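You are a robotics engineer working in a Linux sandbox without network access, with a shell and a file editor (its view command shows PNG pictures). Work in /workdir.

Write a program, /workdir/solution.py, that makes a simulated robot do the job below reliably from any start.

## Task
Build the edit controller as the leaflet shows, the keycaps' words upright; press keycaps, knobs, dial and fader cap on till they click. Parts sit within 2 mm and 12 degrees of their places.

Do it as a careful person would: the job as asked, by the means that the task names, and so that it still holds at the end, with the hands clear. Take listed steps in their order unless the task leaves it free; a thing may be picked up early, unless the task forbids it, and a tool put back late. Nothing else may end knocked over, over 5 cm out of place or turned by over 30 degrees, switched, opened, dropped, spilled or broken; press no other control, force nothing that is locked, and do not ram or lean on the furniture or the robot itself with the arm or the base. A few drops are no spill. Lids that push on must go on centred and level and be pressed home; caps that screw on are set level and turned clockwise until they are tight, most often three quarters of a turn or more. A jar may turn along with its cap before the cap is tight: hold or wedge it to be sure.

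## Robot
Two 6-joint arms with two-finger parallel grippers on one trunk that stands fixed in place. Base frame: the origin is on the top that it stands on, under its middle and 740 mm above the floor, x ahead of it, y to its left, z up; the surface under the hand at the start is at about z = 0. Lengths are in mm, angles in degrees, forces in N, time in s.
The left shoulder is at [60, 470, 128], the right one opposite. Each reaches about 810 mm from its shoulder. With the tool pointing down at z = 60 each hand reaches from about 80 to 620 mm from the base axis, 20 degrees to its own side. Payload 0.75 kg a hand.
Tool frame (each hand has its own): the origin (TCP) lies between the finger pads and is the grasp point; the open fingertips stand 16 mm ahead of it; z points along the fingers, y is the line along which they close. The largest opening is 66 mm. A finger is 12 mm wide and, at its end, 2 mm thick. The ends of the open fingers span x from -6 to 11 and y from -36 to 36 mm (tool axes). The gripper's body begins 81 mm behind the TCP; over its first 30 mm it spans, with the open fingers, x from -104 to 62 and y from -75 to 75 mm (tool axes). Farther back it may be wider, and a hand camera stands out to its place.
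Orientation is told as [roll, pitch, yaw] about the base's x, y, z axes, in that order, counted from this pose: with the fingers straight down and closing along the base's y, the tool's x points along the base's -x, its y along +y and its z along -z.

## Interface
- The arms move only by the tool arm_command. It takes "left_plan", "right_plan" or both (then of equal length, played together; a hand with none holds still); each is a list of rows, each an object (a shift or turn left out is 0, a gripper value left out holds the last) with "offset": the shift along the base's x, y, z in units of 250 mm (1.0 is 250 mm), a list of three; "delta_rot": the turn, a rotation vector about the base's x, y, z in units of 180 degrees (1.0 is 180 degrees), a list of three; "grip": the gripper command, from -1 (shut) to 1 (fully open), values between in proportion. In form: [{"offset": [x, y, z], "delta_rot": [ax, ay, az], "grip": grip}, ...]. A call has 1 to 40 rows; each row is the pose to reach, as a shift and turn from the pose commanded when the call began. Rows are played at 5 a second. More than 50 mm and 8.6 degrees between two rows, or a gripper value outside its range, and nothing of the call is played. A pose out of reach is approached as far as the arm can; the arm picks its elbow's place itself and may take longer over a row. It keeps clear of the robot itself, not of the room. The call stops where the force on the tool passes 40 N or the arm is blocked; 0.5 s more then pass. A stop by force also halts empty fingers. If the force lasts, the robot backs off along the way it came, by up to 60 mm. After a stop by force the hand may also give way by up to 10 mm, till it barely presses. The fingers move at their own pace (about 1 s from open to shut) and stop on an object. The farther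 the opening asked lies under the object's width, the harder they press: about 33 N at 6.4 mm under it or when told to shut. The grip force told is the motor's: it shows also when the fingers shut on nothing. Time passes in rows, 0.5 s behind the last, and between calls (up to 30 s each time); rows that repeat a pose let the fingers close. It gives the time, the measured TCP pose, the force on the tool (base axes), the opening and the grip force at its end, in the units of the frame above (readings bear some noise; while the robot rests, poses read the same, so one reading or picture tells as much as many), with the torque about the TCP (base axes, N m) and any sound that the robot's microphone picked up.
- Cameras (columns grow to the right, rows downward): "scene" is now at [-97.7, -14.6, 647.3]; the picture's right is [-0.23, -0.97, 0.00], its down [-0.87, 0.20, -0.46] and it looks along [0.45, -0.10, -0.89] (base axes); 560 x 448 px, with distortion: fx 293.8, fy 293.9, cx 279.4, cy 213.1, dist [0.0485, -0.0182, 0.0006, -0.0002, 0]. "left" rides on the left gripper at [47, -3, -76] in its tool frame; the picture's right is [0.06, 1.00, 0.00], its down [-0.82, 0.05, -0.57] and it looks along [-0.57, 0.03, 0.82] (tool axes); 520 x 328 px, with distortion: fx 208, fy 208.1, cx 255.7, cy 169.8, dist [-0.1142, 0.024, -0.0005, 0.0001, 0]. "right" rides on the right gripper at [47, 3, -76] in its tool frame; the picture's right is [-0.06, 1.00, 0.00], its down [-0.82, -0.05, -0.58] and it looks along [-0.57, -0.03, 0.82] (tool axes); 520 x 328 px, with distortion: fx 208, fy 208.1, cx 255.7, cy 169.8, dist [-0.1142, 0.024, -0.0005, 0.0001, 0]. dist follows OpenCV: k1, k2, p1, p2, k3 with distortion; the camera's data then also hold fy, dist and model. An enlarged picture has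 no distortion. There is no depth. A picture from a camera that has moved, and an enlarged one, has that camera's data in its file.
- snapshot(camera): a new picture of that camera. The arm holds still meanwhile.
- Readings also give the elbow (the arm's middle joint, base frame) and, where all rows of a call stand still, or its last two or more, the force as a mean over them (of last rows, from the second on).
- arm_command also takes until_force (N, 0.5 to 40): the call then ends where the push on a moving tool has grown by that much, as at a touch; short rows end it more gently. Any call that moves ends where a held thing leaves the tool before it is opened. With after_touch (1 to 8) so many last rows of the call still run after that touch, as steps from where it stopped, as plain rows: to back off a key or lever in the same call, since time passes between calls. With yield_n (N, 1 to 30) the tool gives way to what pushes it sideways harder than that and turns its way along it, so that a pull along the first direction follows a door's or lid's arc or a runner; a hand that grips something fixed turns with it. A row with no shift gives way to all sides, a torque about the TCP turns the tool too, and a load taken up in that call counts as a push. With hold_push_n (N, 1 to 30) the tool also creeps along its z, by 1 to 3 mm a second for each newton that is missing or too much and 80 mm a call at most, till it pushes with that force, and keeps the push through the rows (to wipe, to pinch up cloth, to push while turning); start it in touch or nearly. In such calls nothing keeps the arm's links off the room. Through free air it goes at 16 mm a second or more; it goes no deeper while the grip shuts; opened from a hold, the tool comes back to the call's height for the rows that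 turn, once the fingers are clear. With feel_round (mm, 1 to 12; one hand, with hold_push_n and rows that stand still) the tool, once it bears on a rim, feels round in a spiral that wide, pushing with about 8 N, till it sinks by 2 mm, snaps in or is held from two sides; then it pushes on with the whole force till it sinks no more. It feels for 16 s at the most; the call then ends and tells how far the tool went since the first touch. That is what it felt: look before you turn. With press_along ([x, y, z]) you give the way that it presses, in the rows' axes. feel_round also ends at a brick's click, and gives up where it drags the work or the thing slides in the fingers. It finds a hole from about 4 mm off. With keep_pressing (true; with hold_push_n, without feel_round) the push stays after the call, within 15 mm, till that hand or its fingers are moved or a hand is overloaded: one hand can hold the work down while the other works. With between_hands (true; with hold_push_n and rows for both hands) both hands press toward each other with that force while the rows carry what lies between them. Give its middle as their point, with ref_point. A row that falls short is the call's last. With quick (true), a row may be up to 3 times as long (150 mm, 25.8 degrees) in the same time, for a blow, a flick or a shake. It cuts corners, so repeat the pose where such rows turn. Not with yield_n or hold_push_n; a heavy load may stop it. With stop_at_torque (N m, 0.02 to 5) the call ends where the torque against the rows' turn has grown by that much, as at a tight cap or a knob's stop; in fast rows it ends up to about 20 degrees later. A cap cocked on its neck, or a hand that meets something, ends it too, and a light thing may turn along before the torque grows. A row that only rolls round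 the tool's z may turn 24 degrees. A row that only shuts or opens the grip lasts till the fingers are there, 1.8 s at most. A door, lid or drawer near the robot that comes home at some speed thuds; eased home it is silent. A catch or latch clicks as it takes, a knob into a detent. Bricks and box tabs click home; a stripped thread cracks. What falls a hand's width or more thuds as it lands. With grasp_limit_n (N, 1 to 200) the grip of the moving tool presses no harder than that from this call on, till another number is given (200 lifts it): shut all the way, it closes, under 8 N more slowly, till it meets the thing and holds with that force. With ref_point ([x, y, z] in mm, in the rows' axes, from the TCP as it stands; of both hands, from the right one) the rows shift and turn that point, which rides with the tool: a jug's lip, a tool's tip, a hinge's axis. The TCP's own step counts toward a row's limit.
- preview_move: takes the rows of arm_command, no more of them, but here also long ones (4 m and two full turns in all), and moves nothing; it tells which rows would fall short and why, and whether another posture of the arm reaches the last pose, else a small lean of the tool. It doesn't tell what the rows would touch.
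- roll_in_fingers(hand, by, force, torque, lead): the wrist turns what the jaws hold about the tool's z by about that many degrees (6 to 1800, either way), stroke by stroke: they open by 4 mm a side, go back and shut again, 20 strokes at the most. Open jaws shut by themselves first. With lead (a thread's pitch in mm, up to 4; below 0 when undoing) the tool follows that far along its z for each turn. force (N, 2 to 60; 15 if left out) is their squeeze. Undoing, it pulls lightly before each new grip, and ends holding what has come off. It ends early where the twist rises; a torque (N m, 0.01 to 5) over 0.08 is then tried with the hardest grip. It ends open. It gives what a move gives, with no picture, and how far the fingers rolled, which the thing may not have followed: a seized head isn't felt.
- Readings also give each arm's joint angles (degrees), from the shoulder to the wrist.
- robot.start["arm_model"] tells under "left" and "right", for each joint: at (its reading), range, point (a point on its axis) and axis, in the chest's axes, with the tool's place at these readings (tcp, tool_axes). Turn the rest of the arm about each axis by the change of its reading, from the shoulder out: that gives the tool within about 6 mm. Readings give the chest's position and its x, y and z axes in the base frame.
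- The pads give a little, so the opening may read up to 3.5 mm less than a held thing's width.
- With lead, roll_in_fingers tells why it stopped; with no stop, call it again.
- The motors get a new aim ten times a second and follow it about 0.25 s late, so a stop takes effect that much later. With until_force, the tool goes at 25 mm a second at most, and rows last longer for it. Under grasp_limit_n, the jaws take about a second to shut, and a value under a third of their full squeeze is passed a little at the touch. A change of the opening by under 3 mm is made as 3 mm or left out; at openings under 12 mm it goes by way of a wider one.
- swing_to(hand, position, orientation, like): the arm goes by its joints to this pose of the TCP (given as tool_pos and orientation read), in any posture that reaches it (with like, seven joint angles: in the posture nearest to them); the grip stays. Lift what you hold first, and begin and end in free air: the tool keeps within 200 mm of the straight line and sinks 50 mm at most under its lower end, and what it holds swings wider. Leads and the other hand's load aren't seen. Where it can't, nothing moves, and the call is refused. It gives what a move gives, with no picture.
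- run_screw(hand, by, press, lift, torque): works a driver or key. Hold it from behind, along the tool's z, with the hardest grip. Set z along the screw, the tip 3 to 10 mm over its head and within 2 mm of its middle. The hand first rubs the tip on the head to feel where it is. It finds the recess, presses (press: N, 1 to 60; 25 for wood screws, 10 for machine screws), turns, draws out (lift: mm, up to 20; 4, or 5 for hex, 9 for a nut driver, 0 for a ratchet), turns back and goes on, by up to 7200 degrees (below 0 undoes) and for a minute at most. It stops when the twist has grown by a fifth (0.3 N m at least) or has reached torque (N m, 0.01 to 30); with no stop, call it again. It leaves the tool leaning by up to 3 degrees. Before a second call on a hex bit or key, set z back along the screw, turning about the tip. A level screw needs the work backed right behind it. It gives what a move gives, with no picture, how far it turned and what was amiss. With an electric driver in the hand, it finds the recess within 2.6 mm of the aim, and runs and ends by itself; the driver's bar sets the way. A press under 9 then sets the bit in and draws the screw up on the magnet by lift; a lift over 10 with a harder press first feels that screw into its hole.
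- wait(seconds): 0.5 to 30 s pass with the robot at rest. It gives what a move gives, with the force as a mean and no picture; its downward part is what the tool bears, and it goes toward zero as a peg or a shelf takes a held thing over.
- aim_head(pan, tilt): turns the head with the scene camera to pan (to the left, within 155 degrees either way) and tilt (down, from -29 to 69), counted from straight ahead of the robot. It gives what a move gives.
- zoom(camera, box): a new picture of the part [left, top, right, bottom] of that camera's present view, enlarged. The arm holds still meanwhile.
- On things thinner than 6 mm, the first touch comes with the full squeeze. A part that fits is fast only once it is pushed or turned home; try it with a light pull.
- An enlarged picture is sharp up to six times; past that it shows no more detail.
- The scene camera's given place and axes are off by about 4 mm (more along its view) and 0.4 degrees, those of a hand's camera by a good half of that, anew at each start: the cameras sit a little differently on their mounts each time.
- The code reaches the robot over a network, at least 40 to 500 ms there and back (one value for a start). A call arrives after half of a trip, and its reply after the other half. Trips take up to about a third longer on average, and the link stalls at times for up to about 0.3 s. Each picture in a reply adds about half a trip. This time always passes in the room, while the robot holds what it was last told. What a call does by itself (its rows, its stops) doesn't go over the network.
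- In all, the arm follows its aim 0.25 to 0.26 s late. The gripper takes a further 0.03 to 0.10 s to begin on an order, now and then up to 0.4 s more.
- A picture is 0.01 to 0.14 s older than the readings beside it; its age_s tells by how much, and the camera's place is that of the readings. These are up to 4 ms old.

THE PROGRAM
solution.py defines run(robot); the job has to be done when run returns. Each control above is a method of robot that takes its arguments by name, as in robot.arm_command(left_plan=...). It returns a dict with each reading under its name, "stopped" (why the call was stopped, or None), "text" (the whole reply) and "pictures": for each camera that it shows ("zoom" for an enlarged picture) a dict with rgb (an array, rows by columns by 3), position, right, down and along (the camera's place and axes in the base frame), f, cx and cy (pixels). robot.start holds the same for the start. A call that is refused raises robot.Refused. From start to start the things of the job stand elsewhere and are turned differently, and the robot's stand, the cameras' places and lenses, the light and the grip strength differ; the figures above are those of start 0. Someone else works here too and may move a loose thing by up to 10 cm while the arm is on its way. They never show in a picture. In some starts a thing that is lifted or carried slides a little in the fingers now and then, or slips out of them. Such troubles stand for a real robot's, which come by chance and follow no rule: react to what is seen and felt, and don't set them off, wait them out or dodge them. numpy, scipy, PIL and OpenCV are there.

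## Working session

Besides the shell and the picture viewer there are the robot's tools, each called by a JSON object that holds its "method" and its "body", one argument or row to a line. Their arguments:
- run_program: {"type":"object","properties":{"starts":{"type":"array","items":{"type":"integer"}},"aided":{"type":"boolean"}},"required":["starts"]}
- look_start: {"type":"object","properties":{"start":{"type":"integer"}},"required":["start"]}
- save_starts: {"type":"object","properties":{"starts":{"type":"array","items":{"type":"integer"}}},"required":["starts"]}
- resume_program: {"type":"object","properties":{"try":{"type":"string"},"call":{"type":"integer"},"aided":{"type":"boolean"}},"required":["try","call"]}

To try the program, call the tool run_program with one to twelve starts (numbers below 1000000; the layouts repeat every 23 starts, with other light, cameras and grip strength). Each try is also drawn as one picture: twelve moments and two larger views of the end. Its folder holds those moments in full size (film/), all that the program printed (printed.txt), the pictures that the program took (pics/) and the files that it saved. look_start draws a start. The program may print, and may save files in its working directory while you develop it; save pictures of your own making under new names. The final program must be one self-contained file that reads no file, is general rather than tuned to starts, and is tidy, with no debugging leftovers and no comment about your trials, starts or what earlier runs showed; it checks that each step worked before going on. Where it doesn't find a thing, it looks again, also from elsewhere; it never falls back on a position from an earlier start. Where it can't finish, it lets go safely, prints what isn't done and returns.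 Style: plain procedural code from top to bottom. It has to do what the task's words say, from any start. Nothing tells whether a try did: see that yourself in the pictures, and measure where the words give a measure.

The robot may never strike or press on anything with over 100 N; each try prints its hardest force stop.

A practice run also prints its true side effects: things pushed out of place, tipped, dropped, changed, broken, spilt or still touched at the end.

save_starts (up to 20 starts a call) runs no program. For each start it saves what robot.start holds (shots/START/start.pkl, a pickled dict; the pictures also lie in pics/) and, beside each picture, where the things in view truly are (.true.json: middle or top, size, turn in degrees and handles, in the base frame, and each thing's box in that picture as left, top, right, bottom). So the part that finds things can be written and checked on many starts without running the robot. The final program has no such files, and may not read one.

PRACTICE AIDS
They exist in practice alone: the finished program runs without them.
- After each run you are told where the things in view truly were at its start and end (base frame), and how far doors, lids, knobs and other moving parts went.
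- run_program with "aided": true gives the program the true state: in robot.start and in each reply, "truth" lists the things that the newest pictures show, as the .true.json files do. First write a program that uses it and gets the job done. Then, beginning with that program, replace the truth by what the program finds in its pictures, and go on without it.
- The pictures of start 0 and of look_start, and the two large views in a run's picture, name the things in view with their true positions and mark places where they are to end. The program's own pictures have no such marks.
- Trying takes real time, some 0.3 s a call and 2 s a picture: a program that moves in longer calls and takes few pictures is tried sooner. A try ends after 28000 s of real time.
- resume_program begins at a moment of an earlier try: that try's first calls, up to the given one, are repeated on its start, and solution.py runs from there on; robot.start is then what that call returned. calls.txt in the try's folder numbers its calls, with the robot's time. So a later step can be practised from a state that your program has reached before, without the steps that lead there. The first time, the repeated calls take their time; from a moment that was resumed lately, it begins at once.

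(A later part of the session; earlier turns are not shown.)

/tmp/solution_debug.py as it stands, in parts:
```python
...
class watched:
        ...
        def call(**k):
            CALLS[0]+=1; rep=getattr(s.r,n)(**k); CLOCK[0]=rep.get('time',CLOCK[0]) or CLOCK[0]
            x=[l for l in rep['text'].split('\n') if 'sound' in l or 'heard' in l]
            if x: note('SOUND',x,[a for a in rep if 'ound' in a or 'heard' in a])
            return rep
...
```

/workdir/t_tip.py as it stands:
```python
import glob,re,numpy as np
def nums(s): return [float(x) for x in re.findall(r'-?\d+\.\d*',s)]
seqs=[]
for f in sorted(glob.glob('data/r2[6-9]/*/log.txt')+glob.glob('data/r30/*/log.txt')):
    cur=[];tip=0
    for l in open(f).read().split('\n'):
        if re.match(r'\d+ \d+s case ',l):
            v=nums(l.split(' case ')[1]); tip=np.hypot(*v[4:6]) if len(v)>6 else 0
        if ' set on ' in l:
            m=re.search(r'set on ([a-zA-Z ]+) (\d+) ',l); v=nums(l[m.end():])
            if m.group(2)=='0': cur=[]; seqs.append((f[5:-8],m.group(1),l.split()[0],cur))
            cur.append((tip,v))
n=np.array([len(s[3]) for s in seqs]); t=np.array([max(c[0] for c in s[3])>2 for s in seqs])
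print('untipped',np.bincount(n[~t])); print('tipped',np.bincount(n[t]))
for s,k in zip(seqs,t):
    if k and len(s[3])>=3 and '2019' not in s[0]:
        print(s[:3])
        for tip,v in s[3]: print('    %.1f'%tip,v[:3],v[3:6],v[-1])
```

```bash
cd /workdir; cat v.py; ls data/r31/2038 | head; ls data/r31/2038/pics | sed -n 1,5p; grep -E " after switch|set on switch" data/r31/2038/log.txt | cut -c1-140; sed -n 1,58p src/b_z_parts.py
```

```text
# v.py RUN START tag call[,call..]  -> m.png with overlays
from dev import *
import os
def entries(run,s): return pickle.load(open(f'/workdir/data/r{run}/{s}/log.pkl','rb'))
def vw(run,s,e):
    v=dict(e['view']); d=f'/workdir/data/r{run}/{s}/pics/'
    cs=[int(l.split()[0]) for l in open(d+'../calls.txt') if l.split()[-1] in('zoom','snapshot')]
    fs=sorted(glob.glob(d+'*.png'),key=lambda f:int(os.path.basename(f).split('_')[0]))[3:]
    f=fs[cs.index(v['call'])]
    rgb=cv2.imread(f)[...,::-1]
    w=v['white']
    v['rgb']=np.minimum(cv2.GaussianBlur(np.asarray(rgb,np.float32),(0,0),0.7)/np.float32(w),np.float32(255/max(w))); v['blockers']=[]
    return v
KN={k.name:k for k in KINDS}
if __name__=='__main__':
    run,s=sys.argv[1:3]; ims=[]
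    calls=[int(c) for c in sys.argv[3].split(',')]
    for e in entries(run,s):
        if e['call'] in calls and 'view' in e and e['tag'] in('after','see','hold','case'):
            v=vw(run,s,e); sh=CASE if e['tag']=='case' else KN[e['args'][0]].shape
            ims.append(overlay(v,[(sh,e['guess'])])); ims.append(overlay(v,[(sh,e['pose'])]))
    cv2.imwrite('m.png',np.vstack([np.hstack(ims[i:i+2]) for i in range(0,len(ims),2)]))
def head(run,s,e):
    d=f'/workdir/data/r{run}/{s}/pics/'
    cs=[int(l.split()[0]) for l in open(d+'../calls.txt') if l.split()[-1] in('zoom','snapshot')]
    kinds=[l.split()[-1] for l in open(d+'../calls.txt') if l.split()[-1] in('zoom','snapshot')]
    fs=sorted(glob.glob(d+'*.png'),key=lambda f:int(os.path.basename(f).split('_')[0]))[3:]
    j=cs.index(e['call']); i=j
    while kinds[i]!='snapshot': i-=1
    tiles=[]
    for f in fs[i+1:j+1]:
        p=json.load(open(f[:-3]+'json')); p['rgb']=cv2.imread(f)[...,::-1]; tiles.append(p)
    pic=stitched(tiles); v=as_view(pic,e['view']['camera']); return as_view(pic,e['view']['camera'],case_colour(v,e['pose']))
calls.txt
film
film.png
log.pkl
log.txt
pics
printed.txt
solution.py
000_left.json
000_left.png
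000_right.json
000_right.png
000_scene.json
77 150s set on switch 0 [0.8 -2.7 8.6] [1. -2.8 8.3 -0.8 -0.4 -0.4] [-1.8 1.1 8.2]
84 160s set on switch 1 [-0.  0.2 1.9] [-0.6 0.4 2. -0.8 -0.3 -0.3] [1.1 -2.  2.8]
90 168s after switch 0.75 [-0.9 0.4 0.8 0.4 2.6 -0.7]
101 189s set on switch 0 [-0.2 0.1 2.6] [-0.4 -0.1 2.6 -0.1 -0.2 -0.4] [-0.4 -1.6 1.1]
107 197s after switch 0.73 [-0.8 0.4 1.  0.3 2.7 -0.8]
138 273s set on switch 0 [-0.2 0.1 1.1] [-0.  0.2 1. -0.3 -0.9 0.1] [0.3 1.5 2.2]
144 280s after switch 0.85 [-0.5 0.3 0.4 0.1 0.2 -0.4]
156 306s set on switch 0 [1.5 -2.  8.6] [1.6 -1.9 8.4 -0.9 -0.2 -0.4] [-0.8 -1.9 11. ]
163 318s set on switch 1 [0. -0.  2.8] [0.  0.1 3. -0.6 -0.5 -0.3] [0.6 -1.8 3.7]
169 325s after switch 0.75 [-0.8 0.6 1.3 -0.1 2.5 -0.5]
179 346s set on switch 0 [1. -1.8 8.5] [0.9 -1.7 8.5 -0.8 -0.4 -0.3] [-1.5 0.6 10.5]
186 359s set on switch 1 [0.1 -0.3 1.9] [-0. -0.1 1.6 -0.7 -0.4 -0.4] [0. 0. 4.6]
192 366s after switch 0.76 [-0.6 0.4 1.2 0.2 1.7 -0.4]
217 425s set on switch 0 [-0.2 0.4 3.1] [-0.1 0.3 3.3 0.2 -0.2 -0.2] [-0.5 -1.5 1.1]
223 434s after switch 0.76 [-0.6 -0.6 1.1 -2.  0.2 -0.2]
805 1498s set on switch 0 [2.3 1.6 8.2] [2.4 1.4 8.1 0.2 -0.9 -0.3] [-1.7 2.8 7.1]
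811 1508s set on switch 1 [-0.3 -0.1 2.8] [-0.5 0.1 3.  0.4 -0.8 -0.3] [0.2 -2.4 1.7]
817 1516s after switch 0.76 [0.4 -0.6 0.2 -2.8 -1.4 -1.1]
# Hue range and least vividness of the coloured materials.
HUES = dict(red=(-14, 10, 0.45), orange=(17, 33, 0.55), yellow=(44, 64, 0.5), green=(112, 145, 0.33), blue=(205, 230, 0.36),
            purple=(255, 295, 0.25), brown=(8, 26, 0.38), gold=(32, 58, 0.48))

BOARD_HEIGHT, BOARD_SIZE = 15.0, (200, 720)
BOARD = [mark("any", oblong(*BOARD_SIZE, 0)), piece("any", oblong(*BOARD_SIZE, -0.2) + oblong(*BOARD_SIZE, -BOARD_HEIGHT))]
CASE_HEIGHT = 27.5
SOCKETS = [(x, y) for y in (26, -26) for x in (-100, -64, -28)]
RING_WALL = 8.8
LEVER, SHAFTS, HUB = (18, 8), [(64, 44), (108, 44)], (85.1, -22)

CASE = ([piece("any", rounded_block("any", 260, 136, 24.2, 3.9)["points"] - (0, 0, 24.2)), mark("dark", oblong(3.15, 84, 0, LEVER[0])),
         round_piece("dark", (38.4, 0), (38.4, 3.7), (34.8, 5.5), x=HUB[0], y=HUB[1]), round_piece(None, (6, 5.5), (6, 15.6), x=HUB[0], y=HUB[1]),
         piece(None, oblong(12, 6, 0, *LEVER) + oblong(12, 6, 2, *LEVER)), piece(None, oblong(8, 3, 0, *LEVER) + oblong(8, 3, 10.5, *LEVER))]
        + [mark("dark", oblong(16.25, 16.25, 0, x, y)) for x, y in SOCKETS]
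        + [mark("dark", oblong(7.5, 0.8, 0, LEVER[0] + x, y)) for x in (-5.25, 5.25) for y in range(-36, 37, 12)]
        + [round_piece("any", (5.2, 0), (5.2, 1.4), x=x, y=y) for x in (-122, 122) for y in (-60, 60)]
        + [round_piece("any", (6, 2), (6, 10.6), (3.5, 11.9), x=x, y=y) for x, y in SHAFTS]
        + [round_piece(None, (12, 0), (12, 2), x=x, y=y) for x, y in SHAFTS])

SWITCH = [square_piece("dark", (13.7, 0), (16, 1.8), (16, 8)), square_piece("light", (18, 8), (18, 15.5)), square_piece("light", (18, 15.5), (15.3, 17)),
          square_piece("brown", (9, 17), (9, 18.6)), square_piece("brown", (6, 18.6), (6, 24)), square_piece("brown", (6, 24), (3.5, 26))]
FADER = [rounded_block("purple", 24, 14, 16, 2.5), mark("light", oblong(20.3, 1.5, 16))]
KNOB = [round_piece("gold", (20.5, 0), (20.5, 16.2), (18.9, 17)), mark("any", circle(18.9, 17))]
RING = [round_piece("dark", (57.6, 0), (57.6, 10.6), (55.4, 11.6)), mark("any", circle(40, 11.6)), mark("any", circle(40, 0), -1)]
DIAL = [round_piece("any", (36, 0), (36, 19), (34.3, 20)), mark("any", circle(34.3, 20)), mark("dark", circle(24, 20)),
        mark("light", circle(21.8, 20))]

CASE_SOLID = np.array([prism(260, 136, -24, 0), prism(38.4, 0, 0, 5.5, *HUB), prism(6, 0, 0, 15.6, *HUB), prism(8, 3, 0, 10.5, *LEVER)]
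                      + [prism(6, 0, 0, 12, *place) for place in SHAFTS])


def new_kind(name, shape, colour, count, sides, grip, word=None):
    """sides is the number of turns about z that look alike (0 for all); grip is the height at which the fingers pinch it."""
    points = np.vstack([one["points"] for one in shape])
    size = points.max(0) - points.min(0)
    solid = [prism(18, 18, 0, 17), prism(7, 7, 17, 26)] if shape is SWITCH else [prism(size[0], size[1] if sides else 0, 0, size[2])]
    corners = points[::max(len(points) // 16, 1)]
    skin = np.unique(np.vstack([points] + [(corners[:, None] * share + corners * (1 - share)).reshape(-1, 3) for share in (0.3, 0.5)]), axis=0)
    return Record(name=name, shape=shape, colour=colour, count=count, sides=sides, grip=grip * UP, word=word, points=points, skin=skin, size=size,
                  middle=size * UP / 2, solid=np.array(solid))


KEYS = [new_kind(word + " keycap", [rounded_block(colour, 24, 24, 14, 2.6)], colour, 1, 4, 7, word)
        for word, colour in (("IN", "green"), ("MARK", "yellow"), ("OUT", "red"), ("BACK", "blue"), ("STOP", "light"), ("PLAY", "orange"))]
SWITCHES = new_kind("switch", SWITCH, "brown", 6, 4, 13)
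FADER_CAP = new_kind("fader cap", FADER, "purple", 1, 2, 8)
KNOBS = new_kind("knob", KNOB, "gold", 2, 0, 8.5)
SHUTTLE_RING = new_kind("shuttle ring", RING, "dark", 1, 0, 9)
JOG_DIAL = new_kind("jog dial", DIAL, "light", 1, 0, 13)
KINDS = [SWITCHES] + KEYS + [FADER_CAP, KNOBS, SHUTTLE_RING, JOG_DIAL]


def new_step(kind, place, height, entry):
    """A part with its seat on the case; entry is the height at which it first meets what it goes on."""
    return Record(kind=kind, seat=shift(*place, height), depth=entry - height, clicks=kind not in (SWITCHES, SHUTTLE_RING))
```

```bash
cd /workdir; cat > raw.py <<'EOF'
# raw.py RUN START call,call.. [cols] -> m.png : the raw pictures of these calls
import sys,glob,os,cv2,numpy as np
run,s=sys.argv[1:3]; d=f'/workdir/data/r{run}/{s}/pics/'; cols=int(sys.argv[4]) if len(sys.argv)>4 else 3
cs=[int(l.split()[0]) for l in open(d+'../calls.txt') if l.split()[-1] in('zoom','snapshot')]
fs=sorted(glob.glob(d+'*.png'),key=lambda f:int(os.path.basename(f).split('_')[0]))[3:]
ims=[]
for c in map(int,sys.argv[3].split(',')):
    im=cv2.resize(cv2.imread(fs[cs.index(c)]),(520,328)); cv2.putText(im,str(c),(5,20),0,0.7,(0,255,255),2); ims.append(im)
while len(ims)%cols: ims.append(ims[0]*0)
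cv2.imwrite('m.png',np.vstack([np.hstack(ims[i:i+cols]) for i in range(0,len(ims),cols)]))
EOF
python3 raw.py 31 2038 346,349,376,379,411,414,511,722,742
```

```text
(no output)
```

View /workdir/m.png

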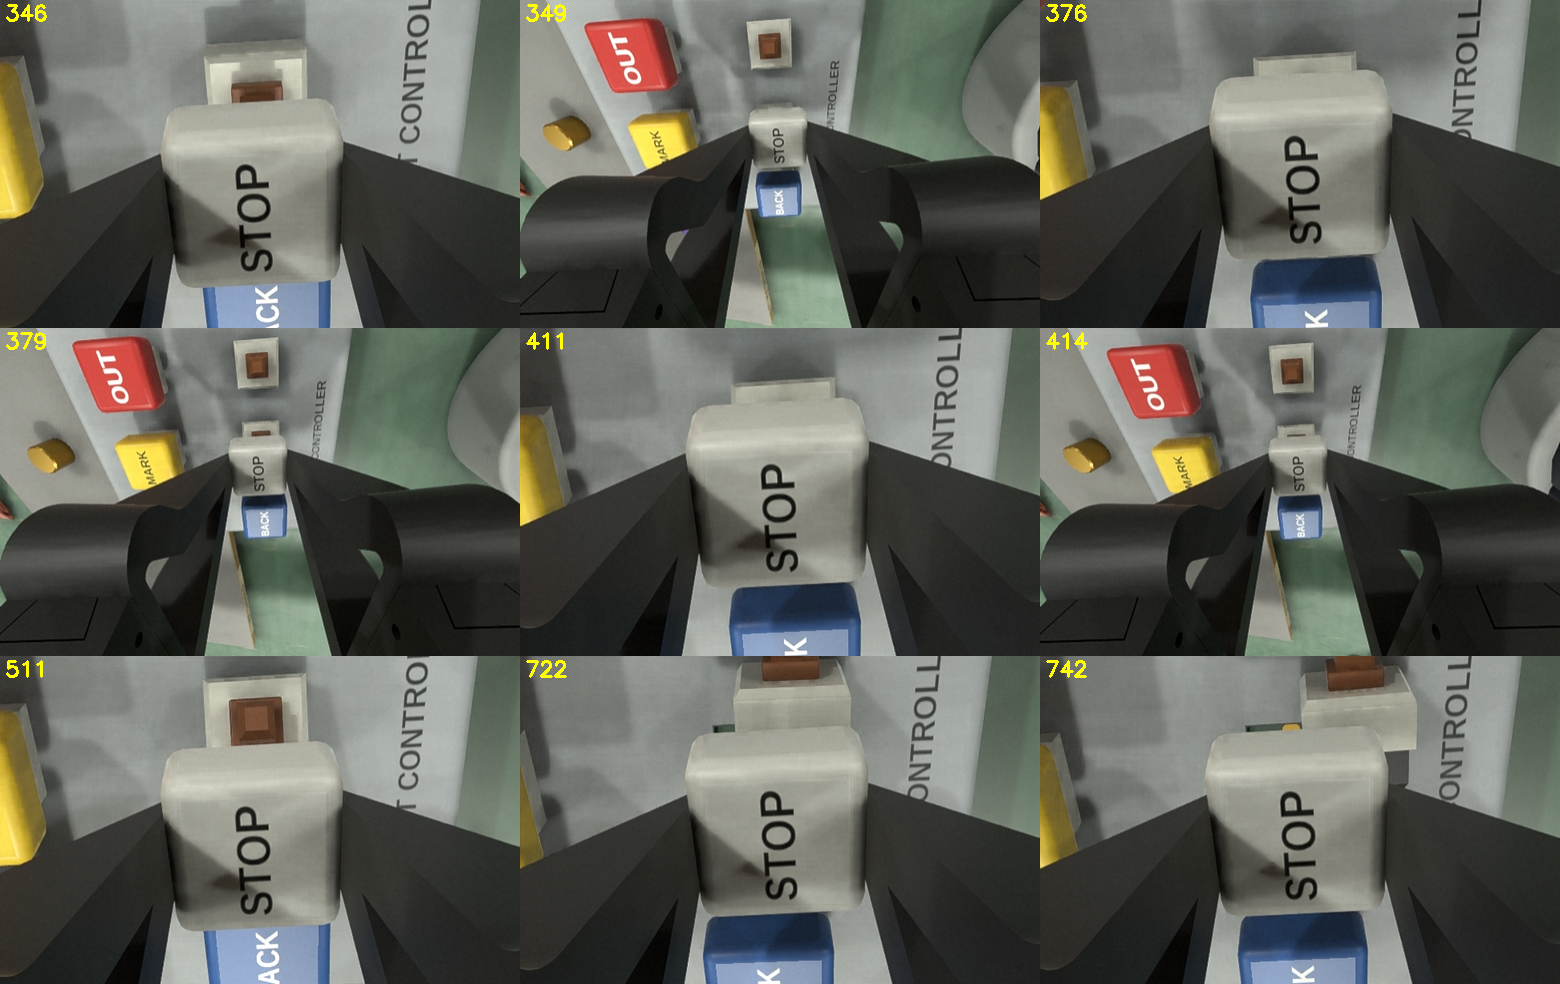

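```bash
cd /workdir; cat src/i_plan.py
```

```text
# ---------------------------------------------------------------- planning how to take a part

STANDOFF = 38.0
POLE = np.array([-10.0, 0])
# The outline of a finger at several depths: z, least and greatest x, and thickness.
FINGER = ((16, -1, 9, 2), (11, -2.5, 10, 4), (5, -5, 11, 6.4), (-2, -7, 12.5, 9.2), (-10, -10, 15, 12.4), (-22, -15, 17.5, 17), (-42, -22, 22, 25),
          (-48, -23, 28, 45), (-70, -32, 32, 45))
FINGER_POINTS = np.array([(x, y, z) for z, low, high, thick in FINGER for x in (low, (low + high) / 2, high) for y in (min(1.9 - 0.12 * z, 4), thick)])
BODY_POINTS = np.array([(x, y, z) for x, z, half in ((-104, -95, 22), (-104, -125, 22), (-64, -110, 22), (-32, -81, 75), (32, -81, 75), (62, -78, 16))
                        for y in (-half, 0, half)])
# The points of the hand that come nearest to the arm's own foot.
BULK = np.array([(0, 30, -40), (0, -30, -40), (-58, 0, -98)] + [(x, y, -110) for x in (-35, 35) for y in (-23, 23)])


def surroundings(cell, but=None):
    """What the hand has to keep clear of: firm things, loose parts, and the leaflet that leans back behind the board."""
    loose = [part.kind.solid @ inv(part.pose) for part in cell.parts if part is not but]
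    wall = cell.board @ frame(ry(23), (BOARD_SIZE[0] / 2 + 10, 0, -BOARD_HEIGHT))
    return Record(firm=firm_solids(cell), loose=np.vstack(loose + [np.zeros((0, 10, 4))]), wall=inv(wall)[0])


def crowding(room, tool, gap):
    """The cost of having the hand at this pose, by how near it comes to things."""
    finger = FINGER_POINTS + (0, gap / 2, 0)
    points = apply(tool, np.vstack([finger, finger * (1, -1, 1), BODY_POINTS]))
    margins = np.r_[np.tile((16 - finger[:, 2]) / 25, 2), np.full(len(BODY_POINTS), 5)]
    firm, loose = [(clearance(points, solids) - margins).min() for solids in (room.firm, room.loose)]
    return (np.interp(firm, (-4, 0, 1.5, 4), (100, 20, 2, 0)) + np.interp(loose, (-6, -1, 1.5, 6), (40, 8, 2, 0))
            + max((points @ room.wall[:3] + room.wall[3]).max() + 10, 0) / 4)


def strain(arm, tool):
    """The cost of a tool pose, and of the one from which it is approached, by how near the joints come to their ends and the arm to the robot."""
    cost = 0.0
    for pose in (tool, tool @ shift(0, 0, -STANDOFF)):
        joints = joints_for(arm, pose)
        share = np.abs(2 * joints - LOWEST - HIGHEST) / (HIGHEST - LOWEST)
        shoulder, wrist = SHOULDERS[arm.hand][:2] - POLE, apply(pose, (0, 0, -199.7))[:2] - POLE
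        nearest = shoulder + (wrist - shoulder) * np.clip(shoulder @ (shoulder - wrist) / norm(wrist - shoulder) ** 2, 0, 1)
        foot = norm(apply(pose, BULK) - SHOULDERS[arm.hand] * (1, 1, 0.2), axis=1).min()
        if share.max() >= 1 or foot < 145 or norm(nearest) < 75 or (wrist[0] < 0 and wrist[1] * shoulder[1] < 0):
            return np.inf
        cost += (ramp(share, 0.6, 1) ** 2).sum() + 0.1 * share[5] + 20 * ramp(foot, 180, 145) ** 2 + 14 * ramp(joints[2], 40, 26)
    return cost


def tilt_cost(tilt):
    return abs(tilt) / 40 + 1.5 * ((tilt + 4) / 48) ** 4


def grasps(kind, pose, tilts):
    """The tool poses that pinch a part, each with the width between the fingers and the tool's tilt. The rubber ring is taken by its wall."""
    if kind.sides:
        lines = [(pose[:3, k], kind.size[k]) for k in range(2 if kind is SWITCHES else 3)]
    elif kind is SHUTTLE_RING:
        lines = [(pose[:3, :3] @ rz(spin)[:, 0], RING_WALL) for spin in range(0, 360, 30)]
    elif abs(pose[2, 2]) > 0.99:
        lines = [(pose[:3, :3] @ rz(spin)[:, 0], kind.size[0]) for spin in range(0, 180, 15 if len(tilts) == 1 else 30)]
    else:
        lines = [(unit(np.cross(pose[:3, 2], UP)), kind.size[0]), (pose[:3, 2], kind.size[2])]
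    for (line, width), side in itertools.product(lines, (1, -1)):
        if abs(line[2]) < 0.45:
            down = unit(line * line[2] - UP)
            point = apply(pose, kind.grip) + line * (kind.size[0] - width) / 2 * (kind is SHUTTLE_RING)
            for tilt in tilts:
                axes = np.c_[np.cross(side * line, down), side * line, down] @ ry(tilt)
                yield frame(axes, point - axes @ PINCH), width, tilt


def takes(cell, part, room, tilts, limit):
    """The ways in which an arm can take a part."""
    found, lift = [], min(sunk(room.firm, part.kind, part.pose), 3) * UP
    for tool, width, tilt in grasps(part.kind, part.pose, tilts):
        for arm in cell.arms:
            failed = sum(other is arm and norm(untwist(inv(pose) @ tool) / (15, 15, 15, 20, 20, 20)) < 1 for other, pose in cell.failures)
            cost = strain(arm, tool) + tilt_cost(tilt) + 7 * failed
            if cost < limit:
                gaps = [(0, min(width + 16, 66)), (1.5, min(width + 9, 66))]
                price, gap = min((price + crowding(room, moved(tool, lift), gap), gap) for price, gap in gaps)
                if cost + price < limit:
                    found.append(Record(arm=arm, part=part, tool=tool, width=width, gap=gap, hold=inv(tool) @ part.pose, cost=cost + price, release=None))
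    return found


def best_seat(cell, room, arm, step, hold, width):
    """Of the turns that look alike on the seat, the one that suits the arm best: its cost and the part's pose in the case's frame."""
    options = []
    for spin in range(0, 360, 360 if step.kind.word else 360 // (step.kind.sides or 12)):
        target = step.seat @ frame(rz(spin))
        tool = cell.case @ target @ inv(hold)
        cost = strain(arm, tool)
        options.append((cost + crowding(room, tool, min(width + 8, 66)) if cost < np.inf else cost, target))
    return min(options, key=lambda option: option[0])


def rests(kind, hold):
    """The ways to set a held part down: the cost, the tool's tilt, the side that will lie below, and the turns still needed then."""
    if kind.sides:
        sides = [side * np.eye(3)[k] for k in (0, 1) for side in (1, -1)]
    else:
        sides = [side * unit(np.cross(UP, hold[1, :3] if abs(hold[1, 2]) < 0.7 else hold[0, :3])) for side in (1, -1)]
    for below, needed in [(-UP, 0)] + [(side, 1) for side in sides if kind is not SHUTTLE_RING] + [(UP, 2)] * (kind is not SWITCHES):
        down = hold[:3, :3] @ below
        if abs(down[1]) < 0.25:
            level = -np.degrees(np.arctan2(down[0], down[2]))
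            across = np.abs(np.cross(below, hold[1, :3]))
            slack = 0.45 * np.degrees(np.arctan2(across ** 2 @ kind.size - 5.2, below ** 2 @ kind.size))
            for share in (0, 0.5, 1):
                tilt = level - np.sign(level) * min(share * slack, abs(level))
                if -55 <= tilt <= 46:
                    yield tilt_cost(tilt) + 2 * share, tilt, below, needed


def free_spots(cell, room, arm, part, step):
    """Open places on the board or on the table before it, at which this arm can leave a part for one that reaches the seat."""
    spots = np.array([(x, y, 0.0) for x in range(70, 391, 15) for y in range(-380, 341, 15)])
    local = apply(inv(cell.board), spots)
    beyond = (np.abs(local[:, :2]) - np.divide(BOARD_SIZE, 2)).max(1)
    spots[:, 2] = BOARD_HEIGHT * (beyond < 0)
    others = np.vstack([room.firm[:2], room.firm[4:], room.loose])
    free = np.minimum(clearance(spots + 8 * UP, others), np.abs(beyond) + 12 * (beyond < 0)) - part.kind.size.max() / 2
    seat = apply(cell.case, step.seat[:3, 3])
    reach = {hand: norm((spots - shoulder)[:, :2], axis=1) for hand, shoulder in SHOULDERS.items()}
    onward = np.min([ramp(reach[hand], 480, 600) + ramp(norm((seat - shoulder)[:2]), 540, 570) for hand, shoulder in SHOULDERS.items()], axis=0)
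    cost = (8 * ramp(free, 55, 12) ** 2 + 8 * onward + 8 * ramp(reach[arm.hand], 480, 600) + norm(spots - part.pose[:3, 3], axis=1) / 300
            + 3 * ramp(norm(spots[:, :2], axis=1), 150, 70) + sum(3 * (norm(spots - other, axis=1) < 40) for other in cell.stops[:-1])
            + 100 * ((free < 14) | (local[:, 0] > BOARD_SIZE[0] / 2) | (reach[arm.hand] < 220)))
    chosen = []
    while len(chosen) < 6 and cost.min() < 100:
        chosen.append(spots[cost.argmin()])
        cost[norm(spots - chosen[-1], axis=1) < 40] = 100
    return chosen


def placings(room, move, spot, tilt, below):
    """The ways to leave a part on a spot, cheapest first: the cost, its pose when let go, and its pose at rest."""
    kind, found = move.part.kind, []
    for yaw in range(0, 360, 20):
        axes = rz(yaw) @ DOWN @ ry(tilt) @ move.hold[:3, :3]
        release, rest = [frame(a, spot - (a @ kind.grip) * (1, 1, 0) - (kind.points @ a[2]).min() * UP) for a in (axes, turn_onto(axes @ below, -UP) @ axes)]
        cost = strain(move.arm, release @ inv(move.hold))
        if cost < np.inf:
            found.append((cost + crowding(room, release @ inv(move.hold), min(move.width + 12, 66)), release, rest))
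    return sorted(found, key=lambda one: one[0])


def best_move(cell, room, part, step, stops, limit):
    """The best way to take a part so that it gets to its seat after being set down so many times, or None."""
    upright = part.pose[2, 2] > 0.99
    if stops == 0:
        moves = takes(cell, part, room, (0,), limit) if upright else []
        for move in moves:
            move.cost += best_seat(cell, room, move.arm, step, move.hold, move.width)[0]
        return min([move for move in moves if move.cost < limit], key=lambda move: move.cost, default=None)
    moves = takes(cell, part, room, (0, -20, 20, -35, 35) if upright else range(-55, 46, 5), limit)
    choices = sorted(((move.cost + cost + 3 * needed, move, tilt, below) for move in moves for cost, tilt, below, needed in rests(part.kind, move.hold)
                      if needed < stops), key=lambda choice: choice[0])
    spots = {arm.hand: free_spots(cell, room, arm, part, step) for arm in cell.arms} if choices else {}
    tries = 40 if stops == 1 else 6
    for cost, move, tilt, below in choices[:16]:
        options = sorted(((price + rank / 2, release, rest) for rank, spot in enumerate(spots[move.arm.hand])
                          for price, release, rest in placings(room, move, spot, tilt, below)[:4] if price < limit / 2), key=lambda option: option[0])
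        for price, release, rest in options[:min(tries, 8 if stops == 1 else 3)]:
            tries -= 1
            if best_move(cell, room, Record(kind=part.kind, pose=rest), step, stops - 1, limit):
                move.release, move.rest, move.cost = release, rest, cost + price
                return move
    return None


def plan(cell, parts, step, fewest):
    """The next move toward a step, as far from other things as can be, and with few stops but the fewest at least.

    The more stops the step has taken already, the more it counts to need few.
    """
    weight = 0.3 + 0.4 * len(cell.stops[1:])
    for rank, stops in sorted(itertools.product(range(3), range(fewest, 4)), key=lambda pair: pair[0] + weight * pair[1]):
        moves = [move for move in (best_move(cell, surroundings(cell, part), part, step, stops, (10, 22, 60)[rank]) for part in parts) if move]
        if moves:
            return min(moves, key=lambda move: move.cost)
    return None
```

```bash
cd /workdir; cat src/g_parts.py; grep -n "class Record" -A6 src/a_head.py
```

```text
# ---------------------------------------------------------------- finding the parts

BODY_SPOTS = np.array(list(itertools.product((-0.4, -0.15, 0.15, 0.4), repeat=3)))


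def firm_solids(cell):
    """The head's pole with its foot, the table, the board, the case, and what is mounted on that."""
    fixed = np.array([prism(115, 0, 0, 25), prism(70, 0, 0, 700), prism(4000, 4000, -200, 0), prism(*BOARD_SIZE, -BOARD_HEIGHT, 0) @ inv(cell.board)])
    return np.vstack([fixed, CASE_SOLID @ inv(cell.case)] + [step.kind.solid @ inv(cell.case @ step.seat) for step in cell.done])


def clearance(points, solids):
    """How far each point is at least from these solids; below zero inside them."""
    return (solids[..., :3] @ points.T + solids[..., 3:]).max(1).min(0, initial=1000)


def middle(part):
    return apply(part.pose, part.kind.middle)


def sunk(solids, kind, pose):
    """How deep a part would lie in the table or the board."""
    return max(-clearance(apply(pose, kind.points), solids[2:4]).min(), 0)


def come_to_rest(solids, view, kind, pose):
    """Slides a part along the line of sight to where it rests on one of the solids, past those that it only brushes."""
    centre = apply(pose, kind.middle)
    sight = unit(centre - view["camera"][:3, 3])
    rates = (solids[..., :3] @ sight)[..., None] + 1e-9
    crossings = -(solids[..., :3] @ apply(pose, kind.skin).T + solids[..., 3:]) / rates
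    enter, leave = np.where(rates < 0, crossings, -np.inf).max(1), np.where(rates > 0, crossings, np.inf).min(1)
    first, last = np.where(enter < leave, enter, np.inf).min(1), np.where(enter < leave, leave, -np.inf).max(1)
    touches = [k for k in np.argsort(first) if first[k] < np.inf and not ((first < first[k] - 1) & (last > first[k])).any()]
    borne = [k for k in touches if (solids[k, :8] @ np.r_[centre + first[k] * sight, 1]).max() < 1]
    return moved(pose, sight * first[(borne + touches)[0]]) if touches else pose


def leads(view, kind, scale):
    """Where a part of this kind may be: pixels, each with the point of the part that would show there. scale is in pixels a mm."""
    shrink = min(1.0, 1 / scale)
    rgb = cv2.resize(view["rgb"], None, fx=shrink, fy=shrink, interpolation=cv2.INTER_AREA)
    signs = [(kind.colour, kind.size[:2].mean() / 3, kind.size[2] * (1 if kind is JOG_DIAL else 0.65))]
    if kind is SWITCHES:
        signs = [("brown", 3.5, 21), ("light", 5, 13)]
    found = []
    for colour, radius, height in signs:
        if colour in HUES:
            like = likeness(rgb, colour)
        else:
            like = rgb.min(-1) / 140 if colour == "light" else -np.log(rgb.max(-1) + 30)
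        radius *= scale * shrink
        blob = cv2.GaussianBlur(like, (0, 0), radius) - cv2.GaussianBlur(like, (0, 0), 2 * radius)
        rows, columns = np.nonzero((blob == cv2.dilate(blob, np.ones((2 * int(radius) + 3,) * 2))) & (blob > 0.04))
        order = np.argsort(-blob[rows, columns])[:kind.count + (4 if colour in HUES else 14)]
        found += [((np.array([columns[k], rows[k]]) + 0.5) / shrink - 0.5, height * UP) for k in order]
    return found


def attitudes(kind):
    """The ways a part can be turned, in groups: upright, lying or upside down, and leaning."""
    spins = np.arange(0, 360 / kind.sides, 15) if kind.sides else [0]
    yaws = np.arange(0, 360 if kind is SWITCHES else 180, 15)
    lying = [rz(yaw) @ rx(90) @ rz(spin) for yaw in yaws for spin in ((0, 90) if kind.sides == 2 else (0,))]
    upturned = [rz(spin) @ rx(180) for spin in spins] if kind in (FADER_CAP, JOG_DIAL) else []
    tilts = (22, 45, 68, 112, 135) if kind in (SWITCHES, FADER_CAP) else (22, 45, 68)
    leaning = [rz(yaw) @ rx(tilt) @ rz(spin - yaw) for tilt in tilts for yaw in np.arange(0, 360, 45 if tilt == 22 else 30) for spin in spins[::2]]
    return [rz(spin) for spin in spins], (lying if kind is not SHUTTLE_RING else []) + upturned, leaning


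def about_middle(pose, kind, spread):
    """Turns a covariance in the room's axes, about a part's middle, into one for twists of its pose."""
    change = np.kron(np.eye(2), pose[:3, :3].T)
    change[:3, 3:] = np.radians(np.cross(np.eye(3), kind.middle)) @ pose[:3, :3].T
    return change @ spread @ change.T


def refine(solids, view, kind, pose, leaning, blockers):
    """Fits a resting part more closely; unless it leans, it only slides and turns on its support."""
    scale = view["f"] / norm(pose[:3, 3] - view["camera"][:3, 3])
    score = 0.0
    for widths in (np.array([1.2, 0.8, 0.6]) * scale, np.maximum(np.array([0.5, 0.35]) * scale, 0.8)):
        pose = come_to_rest(solids, view, kind, pose)
        spread = np.diag(np.square([3, 3, 2, 8, 8, 8] if leaning else [3, 3, 0.3, 0.2, 0.2, 8]))
        pose, score, _ = fit(view, kind.shape, pose, about_middle(pose, kind, spread), blockers, 0, widths, 1.3 * scale)
    return pose, score * ramp(len(outline(view, kind.shape, pose, blockers, scale)[0]) / kind.size.max(), 0.8, 2)


def lookalike(cell, view, kind, pose):
    """What comes off the score of a fit that lies, in the picture, on a mounted part of the same kind or on a part of another colour."""
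    eye = view["camera"][:3, 3]
    twins = [piece(None, apply(cell.case @ step.seat, kind.points)) for step in cell.done if step.kind is kind]
    body = sample(view["rgb"], project(view, apply(pose, (kind.middle + BODY_SPOTS * kind.size)[None])))
    shares = {other.colour: likeness(body, other.colour).mean() for other in KEYS + [FADER_CAP, kind] if other.colour in HUES}
    foreign = (max(shares.values()) - shares.get(kind.colour, 0)) * (kind is not SHUTTLE_RING)
    return 0.25 * covered(2 * apply(pose, [kind.middle]) - eye, eye, twins, 2)[0] + 0.6 * ramp(foreign, 0.1, 0.4)


def locate(cell, view, kind, pixel, point, groups):
    """The best pose for a part of this kind, of which this point shows at this pixel, and how well it fits."""
    blockers, solids = view["blockers"] + [(CASE[:1], cell.case)], firm_solids(cell)[2:]
    near = (solids[..., :3] @ on_level(view, pixel, 45) + solids[..., 3]).max(1) < 45
    solids, best = solids[near | (np.arange(len(solids)) < 2)], (None, 0.0)
    for group in groups:
        tries = []
        for axes in attitudes(kind)[group]:
            pose = come_to_rest(solids, view, kind, frame(axes, on_level(view, pixel, 30) - axes @ point))
            scale = view["f"] / norm(pose[:3, 3] - view["camera"][:3, 3])
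            places, normals, materials = outline(view, kind.shape, pose, blockers, 2.2 * scale)
            if len(places) >= 10:
                pixels = project(view, apply(pose, places))
                offset, strength = best_shift(view, pixels, normals, materials, max(int(kind.size.max() / 4 * scale), 2), max(int(scale / 1.5), 1))
                tries.append((strength, moved(pose, view["camera"][:3, :2] @ offset / scale)))
        for _, pose in sorted(tries, key=lambda one: -one[0])[:2 + 2 * group]:
            pose, score = refine(solids, view, kind, pose, group == 2, blockers)
            score += 0.1 * ramp(read_faces(view, kind, pose)[2], 0.5, 0.7) * bool(kind.word) - 0.04 * group - lookalike(cell, view, kind, pose)
            if score > best[1]:
                best = pose, score
        if best[1] > (0.92 if kind.word else 0.8):
            break
    return best


def hidden_share(view, kind, pose):
    """How much of a part would be outside the picture or behind the fingers."""
    spots = apply(pose, kind.middle + BODY_SPOTS * kind.size)
    hidden = ~inside(view, project(view, spots))
    for shape, there in view["blockers"]:
        hidden |= covered(apply(inv(there), spots), apply(inv(there), view["camera"][:3, 3]), shape, 1.0)
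    return hidden.mean()


def missing(cell, kind):
    """How many parts of a kind are neither mounted, nor held, nor known to lie somewhere."""
    return kind.count - sum(one.kind is kind for one in cell.done + cell.parts + [arm.held for arm in cell.arms if arm.held])


def find_parts(cell, view, kinds):
    """Adds the missing parts of these kinds that show in a view to the loose parts."""
    eye = view["camera"][:3, 3]
    scale = view["f"] / norm(eye - (cell.board[:3, 3] if eye[2] > 400 else on_level(view, np.array(view["rgb"].shape[1::-1]) / 2, 20)))
    taken = [(step.kind, cell.case @ step.seat) for step in cell.done] + [(part.kind, part.pose) for part in cell.parts]
    open_leads = [(kind, pixel, point, (None, 0.0)) for kind in kinds if missing(cell, kind) for pixel, point in leads(view, kind, scale)]
    for group, least in ((0, 0.78), (1, 0.7), (2, 0.55)):
        hulls = [piece(None, apply(pose, kind.points)) for kind, pose in taken] + [piece(None, circle(115, 0) + circle(115, 25))]
        tried = []
        for kind, pixel, point, best in open_leads:
            place = on_level(view, pixel[None], 0)
            behind = apply(inv(cell.board), place[0])[0] > BOARD_SIZE[0] / 2 + 35
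            if missing(cell, kind) and ray(view, pixel)[2] < -0.3 and not covered(place, eye, hulls)[0] and not (behind and group):
                pose, score = locate(cell, view, kind, pixel, point, (group,))
                if pose is not None:
                    score *= score > 0.8 or all(norm(apply(pose, kind.middle) - spot) > 15 for spot in cell.empty)
                    score -= 0.1 * behind + 0.3 * ramp(hidden_share(view, kind, pose), 0, 0.15)
                tried.append((kind, pixel, point, max(best, (pose, score), key=lambda r: r[1])))
        open_leads = sorted(tried, key=lambda lead: -lead[3][1])
        for kind, _, _, (pose, score) in open_leads:
            if score > least and missing(cell, kind) and all(norm(apply(pose, kind.middle) - apply(there, other.middle))
                                                             > 0.4 * (kind.size.min() + other.size.min()) + 2 for other, there in taken):
                pose, certain, _ = read_faces(view, kind, pose)
                cell.parts.append(Record(kind=kind, pose=pose, known=certain and abs(pose[2, 2]) > 0.99 and score > 0.78, looks=[], seen_close=False))
                note("part", kind.name, score, middle(cell.parts[-1]), angle_between(pose[:3, 2], UP), certain)  #D
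                taken.append((kind, pose))


def mounted_shapes(cell):
    return [(step.kind.shape, step.seat) for step in cell.done]


def head_view(cell):
    """Looks over the table with the arms out of the way, and notes where the case is. Returns the view, or None without a case."""
    for arm in cell.arms:
        park(arm)
    picture = wide_picture(cell.robot)
    if cell.board is None:
        view = as_view(picture)
        case, score = find_case(view, [])
        if score < 0.6:
            return None
        board = find_board(view, case)[0]
        cell.board = frame(rz(turn_vector(board)[2]), (board[0, 3], board[1, 3], BOARD_HEIGHT))
        cell.eye, cell.white = cell.board @ inv(board) @ view["camera"], case_colour(view, case)
    view = as_view(picture, cell.eye, cell.white)
    case, score = find_case(view, mounted_shapes(cell), cell.case)
    note("survey", score, untwist(case), untwist(cell.board), view=view, pose=case, board=cell.board)  #D
    if score < 0.6:
        return None
    cell.case = case
    return view


def take_stock(cell, view):
    """Finds the loose parts anew, but for those just seen from close by, and checks that what only rests on the case is still there."""
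    cell.parts = [part for part in cell.parts if part.seen_close]
    find_parts(cell, view, KINDS)
    for step in list(cell.done):
        seat = cell.case @ step.seat
        others = [(one.kind.shape, cell.case @ one.seat) for one in cell.done if one is not step] + [(one.kind.shape, one.pose) for one in cell.parts]
        if not step.clicks and all(norm((pose - seat)[:2, 3]) > 20 for _, pose in others):
            score = fit(view, step.kind.shape, seat, [0.7, 0.7, 0.7, 1, 1, 2], others, 0, (2, 1.5, 1, 1), 2.5)[1]
            note("still", step.kind.name, score)  #D
            if score < 0.45:
                cell.done.remove(step)
                find_parts(cell, view, [step.kind])


def survey(cell):
    view = head_view(cell)
    if view is not None:
        take_stock(cell, view)
20:class Record:
21-    """Named values; unlike a dict, one record equals no other."""
22-
23-    def __init__(self, **values):
24-        self.__dict__.update(values)
25-
26-
```

```bash
cd /workdir; cat >> t_tip.py <<'EOF'
print('-----')
for s in seqs:
    if 'keycap' in s[1] and len(s[3])>=3: print(s[:3],' '.join('%.1f'%c[1][2] for c in s[3]))
for s in seqs:
    if 'keycap' not in s[1] and len(s[3])>=5: print(s[:3],' '.join('%.1f'%c[1][2] for c in s[3]))
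z=np.array([s[3][0][1][2] for s in seqs if 'keycap' in s[1] and len(s[3])>1]); print(np.percentile(z,[5,50,90,97,100]))
EOF
sed -i "s#glob.glob('data/r30/\*/log.txt')#glob.glob('data/r3*/*/log.txt')#" t_tip.py; python3 t_tip.py | sed -n '/-----/,$p'
```

```text
-----
('r26/101', 'IN keycap', '327') 3.9 6.2 1.9
('r26/101', 'OUT keycap', '422') 5.8 6.2 1.6
('r26/101', 'STOP keycap', '508') 6.4 6.4 1.9
('r26/107', 'STOP keycap', '381') 5.8 3.8 1.4
('r26/110', 'STOP keycap', '392') 5.8 5.7 1.8
('r26/119', 'MARK keycap', '329') 6.2 6.2 7.0 6.2 1.8
('r26/135', 'IN keycap', '287') 6.7 6.8 1.6
('r27/115', 'STOP keycap', '429') 5.9 6.4 6.3 1.6
('r27/116', 'MARK keycap', '270') 6.0 6.1 1.3
('r27/117', 'BACK keycap', '353') 6.4 6.4 7.0 7.1 7.1 7.1 7.0 6.9 1.8
('r27/123', 'OUT keycap', '247') 5.9 5.9 1.2
('r27/142', 'STOP keycap', '432') 5.4 6.3 0.1
('r28/173', 'MARK keycap', '286') 6.4 6.5 1.6
('r28/173', 'STOP keycap', '376') 6.4 7.0 6.4 1.9
('r28/173', 'PLAY keycap', '415') 6.1 6.0 0.8
('r28/174', 'OUT keycap', '283') 6.5 6.5 1.9
('r28/174', 'PLAY keycap', '371') 6.3 6.4 6.5 6.4 1.6
('r28/175', 'STOP keycap', '369') 6.1 6.8 7.2 6.8 6.5 1.3
('r29/2001', 'OUT keycap', '298') 5.9 5.7 1.1
('r29/2004', 'IN keycap', '308') 6.6 6.7 2.3
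('r29/2004', 'OUT keycap', '394') 6.5 6.3 1.9
('r29/2006', 'STOP keycap', '403') 4.5 5.2 1.3
('r29/2007', 'MARK keycap', '233') 6.2 6.3 1.6
('r29/2007', 'PLAY keycap', '338') 6.4 6.3 1.4
('r29/2010', 'PLAY keycap', '510') 6.2 6.3 1.7
('r29/2012', 'OUT keycap', '335') 5.8 5.7 5.8 1.1
('r30/2015', 'STOP keycap', '350') 6.6 4.4 6.7 7.4 7.3 9.2 10.5 7.0 6.5 1.9
('r30/2015', 'PLAY keycap', '427') 6.2 6.0 1.7
('r30/2019', 'IN keycap', '218') 6.0 6.2 1.5
('r30/2019', 'MARK keycap', '270') 5.9 5.9 8.4 8.5 9.2 9.4 9.5 9.5 9.3 7.2 9.1 7.5 9.4 7.4
('r30/2019', 'MARK keycap', '364') 9.3 9.6 9.4 9.4 7.5 6.6 6.7 1.7 5.3
('r30/2019', 'OUT keycap', '610') 6.2 6.0 2.0
('r30/2023', 'BACK keycap', '340') 6.2 6.3 1.4
('r31/2033', 'IN keycap', '259') 6.5 6.4 2.7
('r31/2038', 'STOP keycap', '349') 6.5 6.9 7.1 7.5 7.5 8.3 8.8 8.9 8.8 8.6 8.4 6.9 9.5 8.8
('r31/2038', 'STOP keycap', '434') 8.9 8.5 9.0 8.7 8.8 8.6 8.7 8.9 8.7 6.9 7.1 7.2 6.1
('r31/2038', 'STOP keycap', '514') 8.5 8.9 8.7 8.8 9.1 8.7 8.9 8.9 9.7 8.8 8.8 10.2 9.0 8.1
('r31/2038', 'STOP keycap', '599') 8.7 9.4 9.2 9.1 9.1 8.9 9.2 9.6 9.0 9.0 9.0 9.0 8.7 8.6
('r31/2038', 'STOP keycap', '680') 7.0 7.5 7.9 7.2 7.1 6.6 4.9 6.3 7.5 6.8 6.6 6.8 6.7 6.7
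('r31/2038', 'STOP keycap', '829') 6.6 7.0 7.4 6.9 1.9
('r31/2039', 'BACK keycap', '348') 6.5 6.6 1.8
('r31/2050', 'PLAY keycap', '497') 5.8 5.9 1.1
('r31/2061', 'OUT keycap', '282') 5.9 6.2 6.7 6.2 6.9 1.6
('r29/2002', 'knob', '517') 9.4 9.5 9.2 9.3 9.4 5.0
('r29/2010', 'switch', '94') 9.8 11.6 7.2 9.4 2.6
[5.6 6.2 6.6 6.7 9.3]
```

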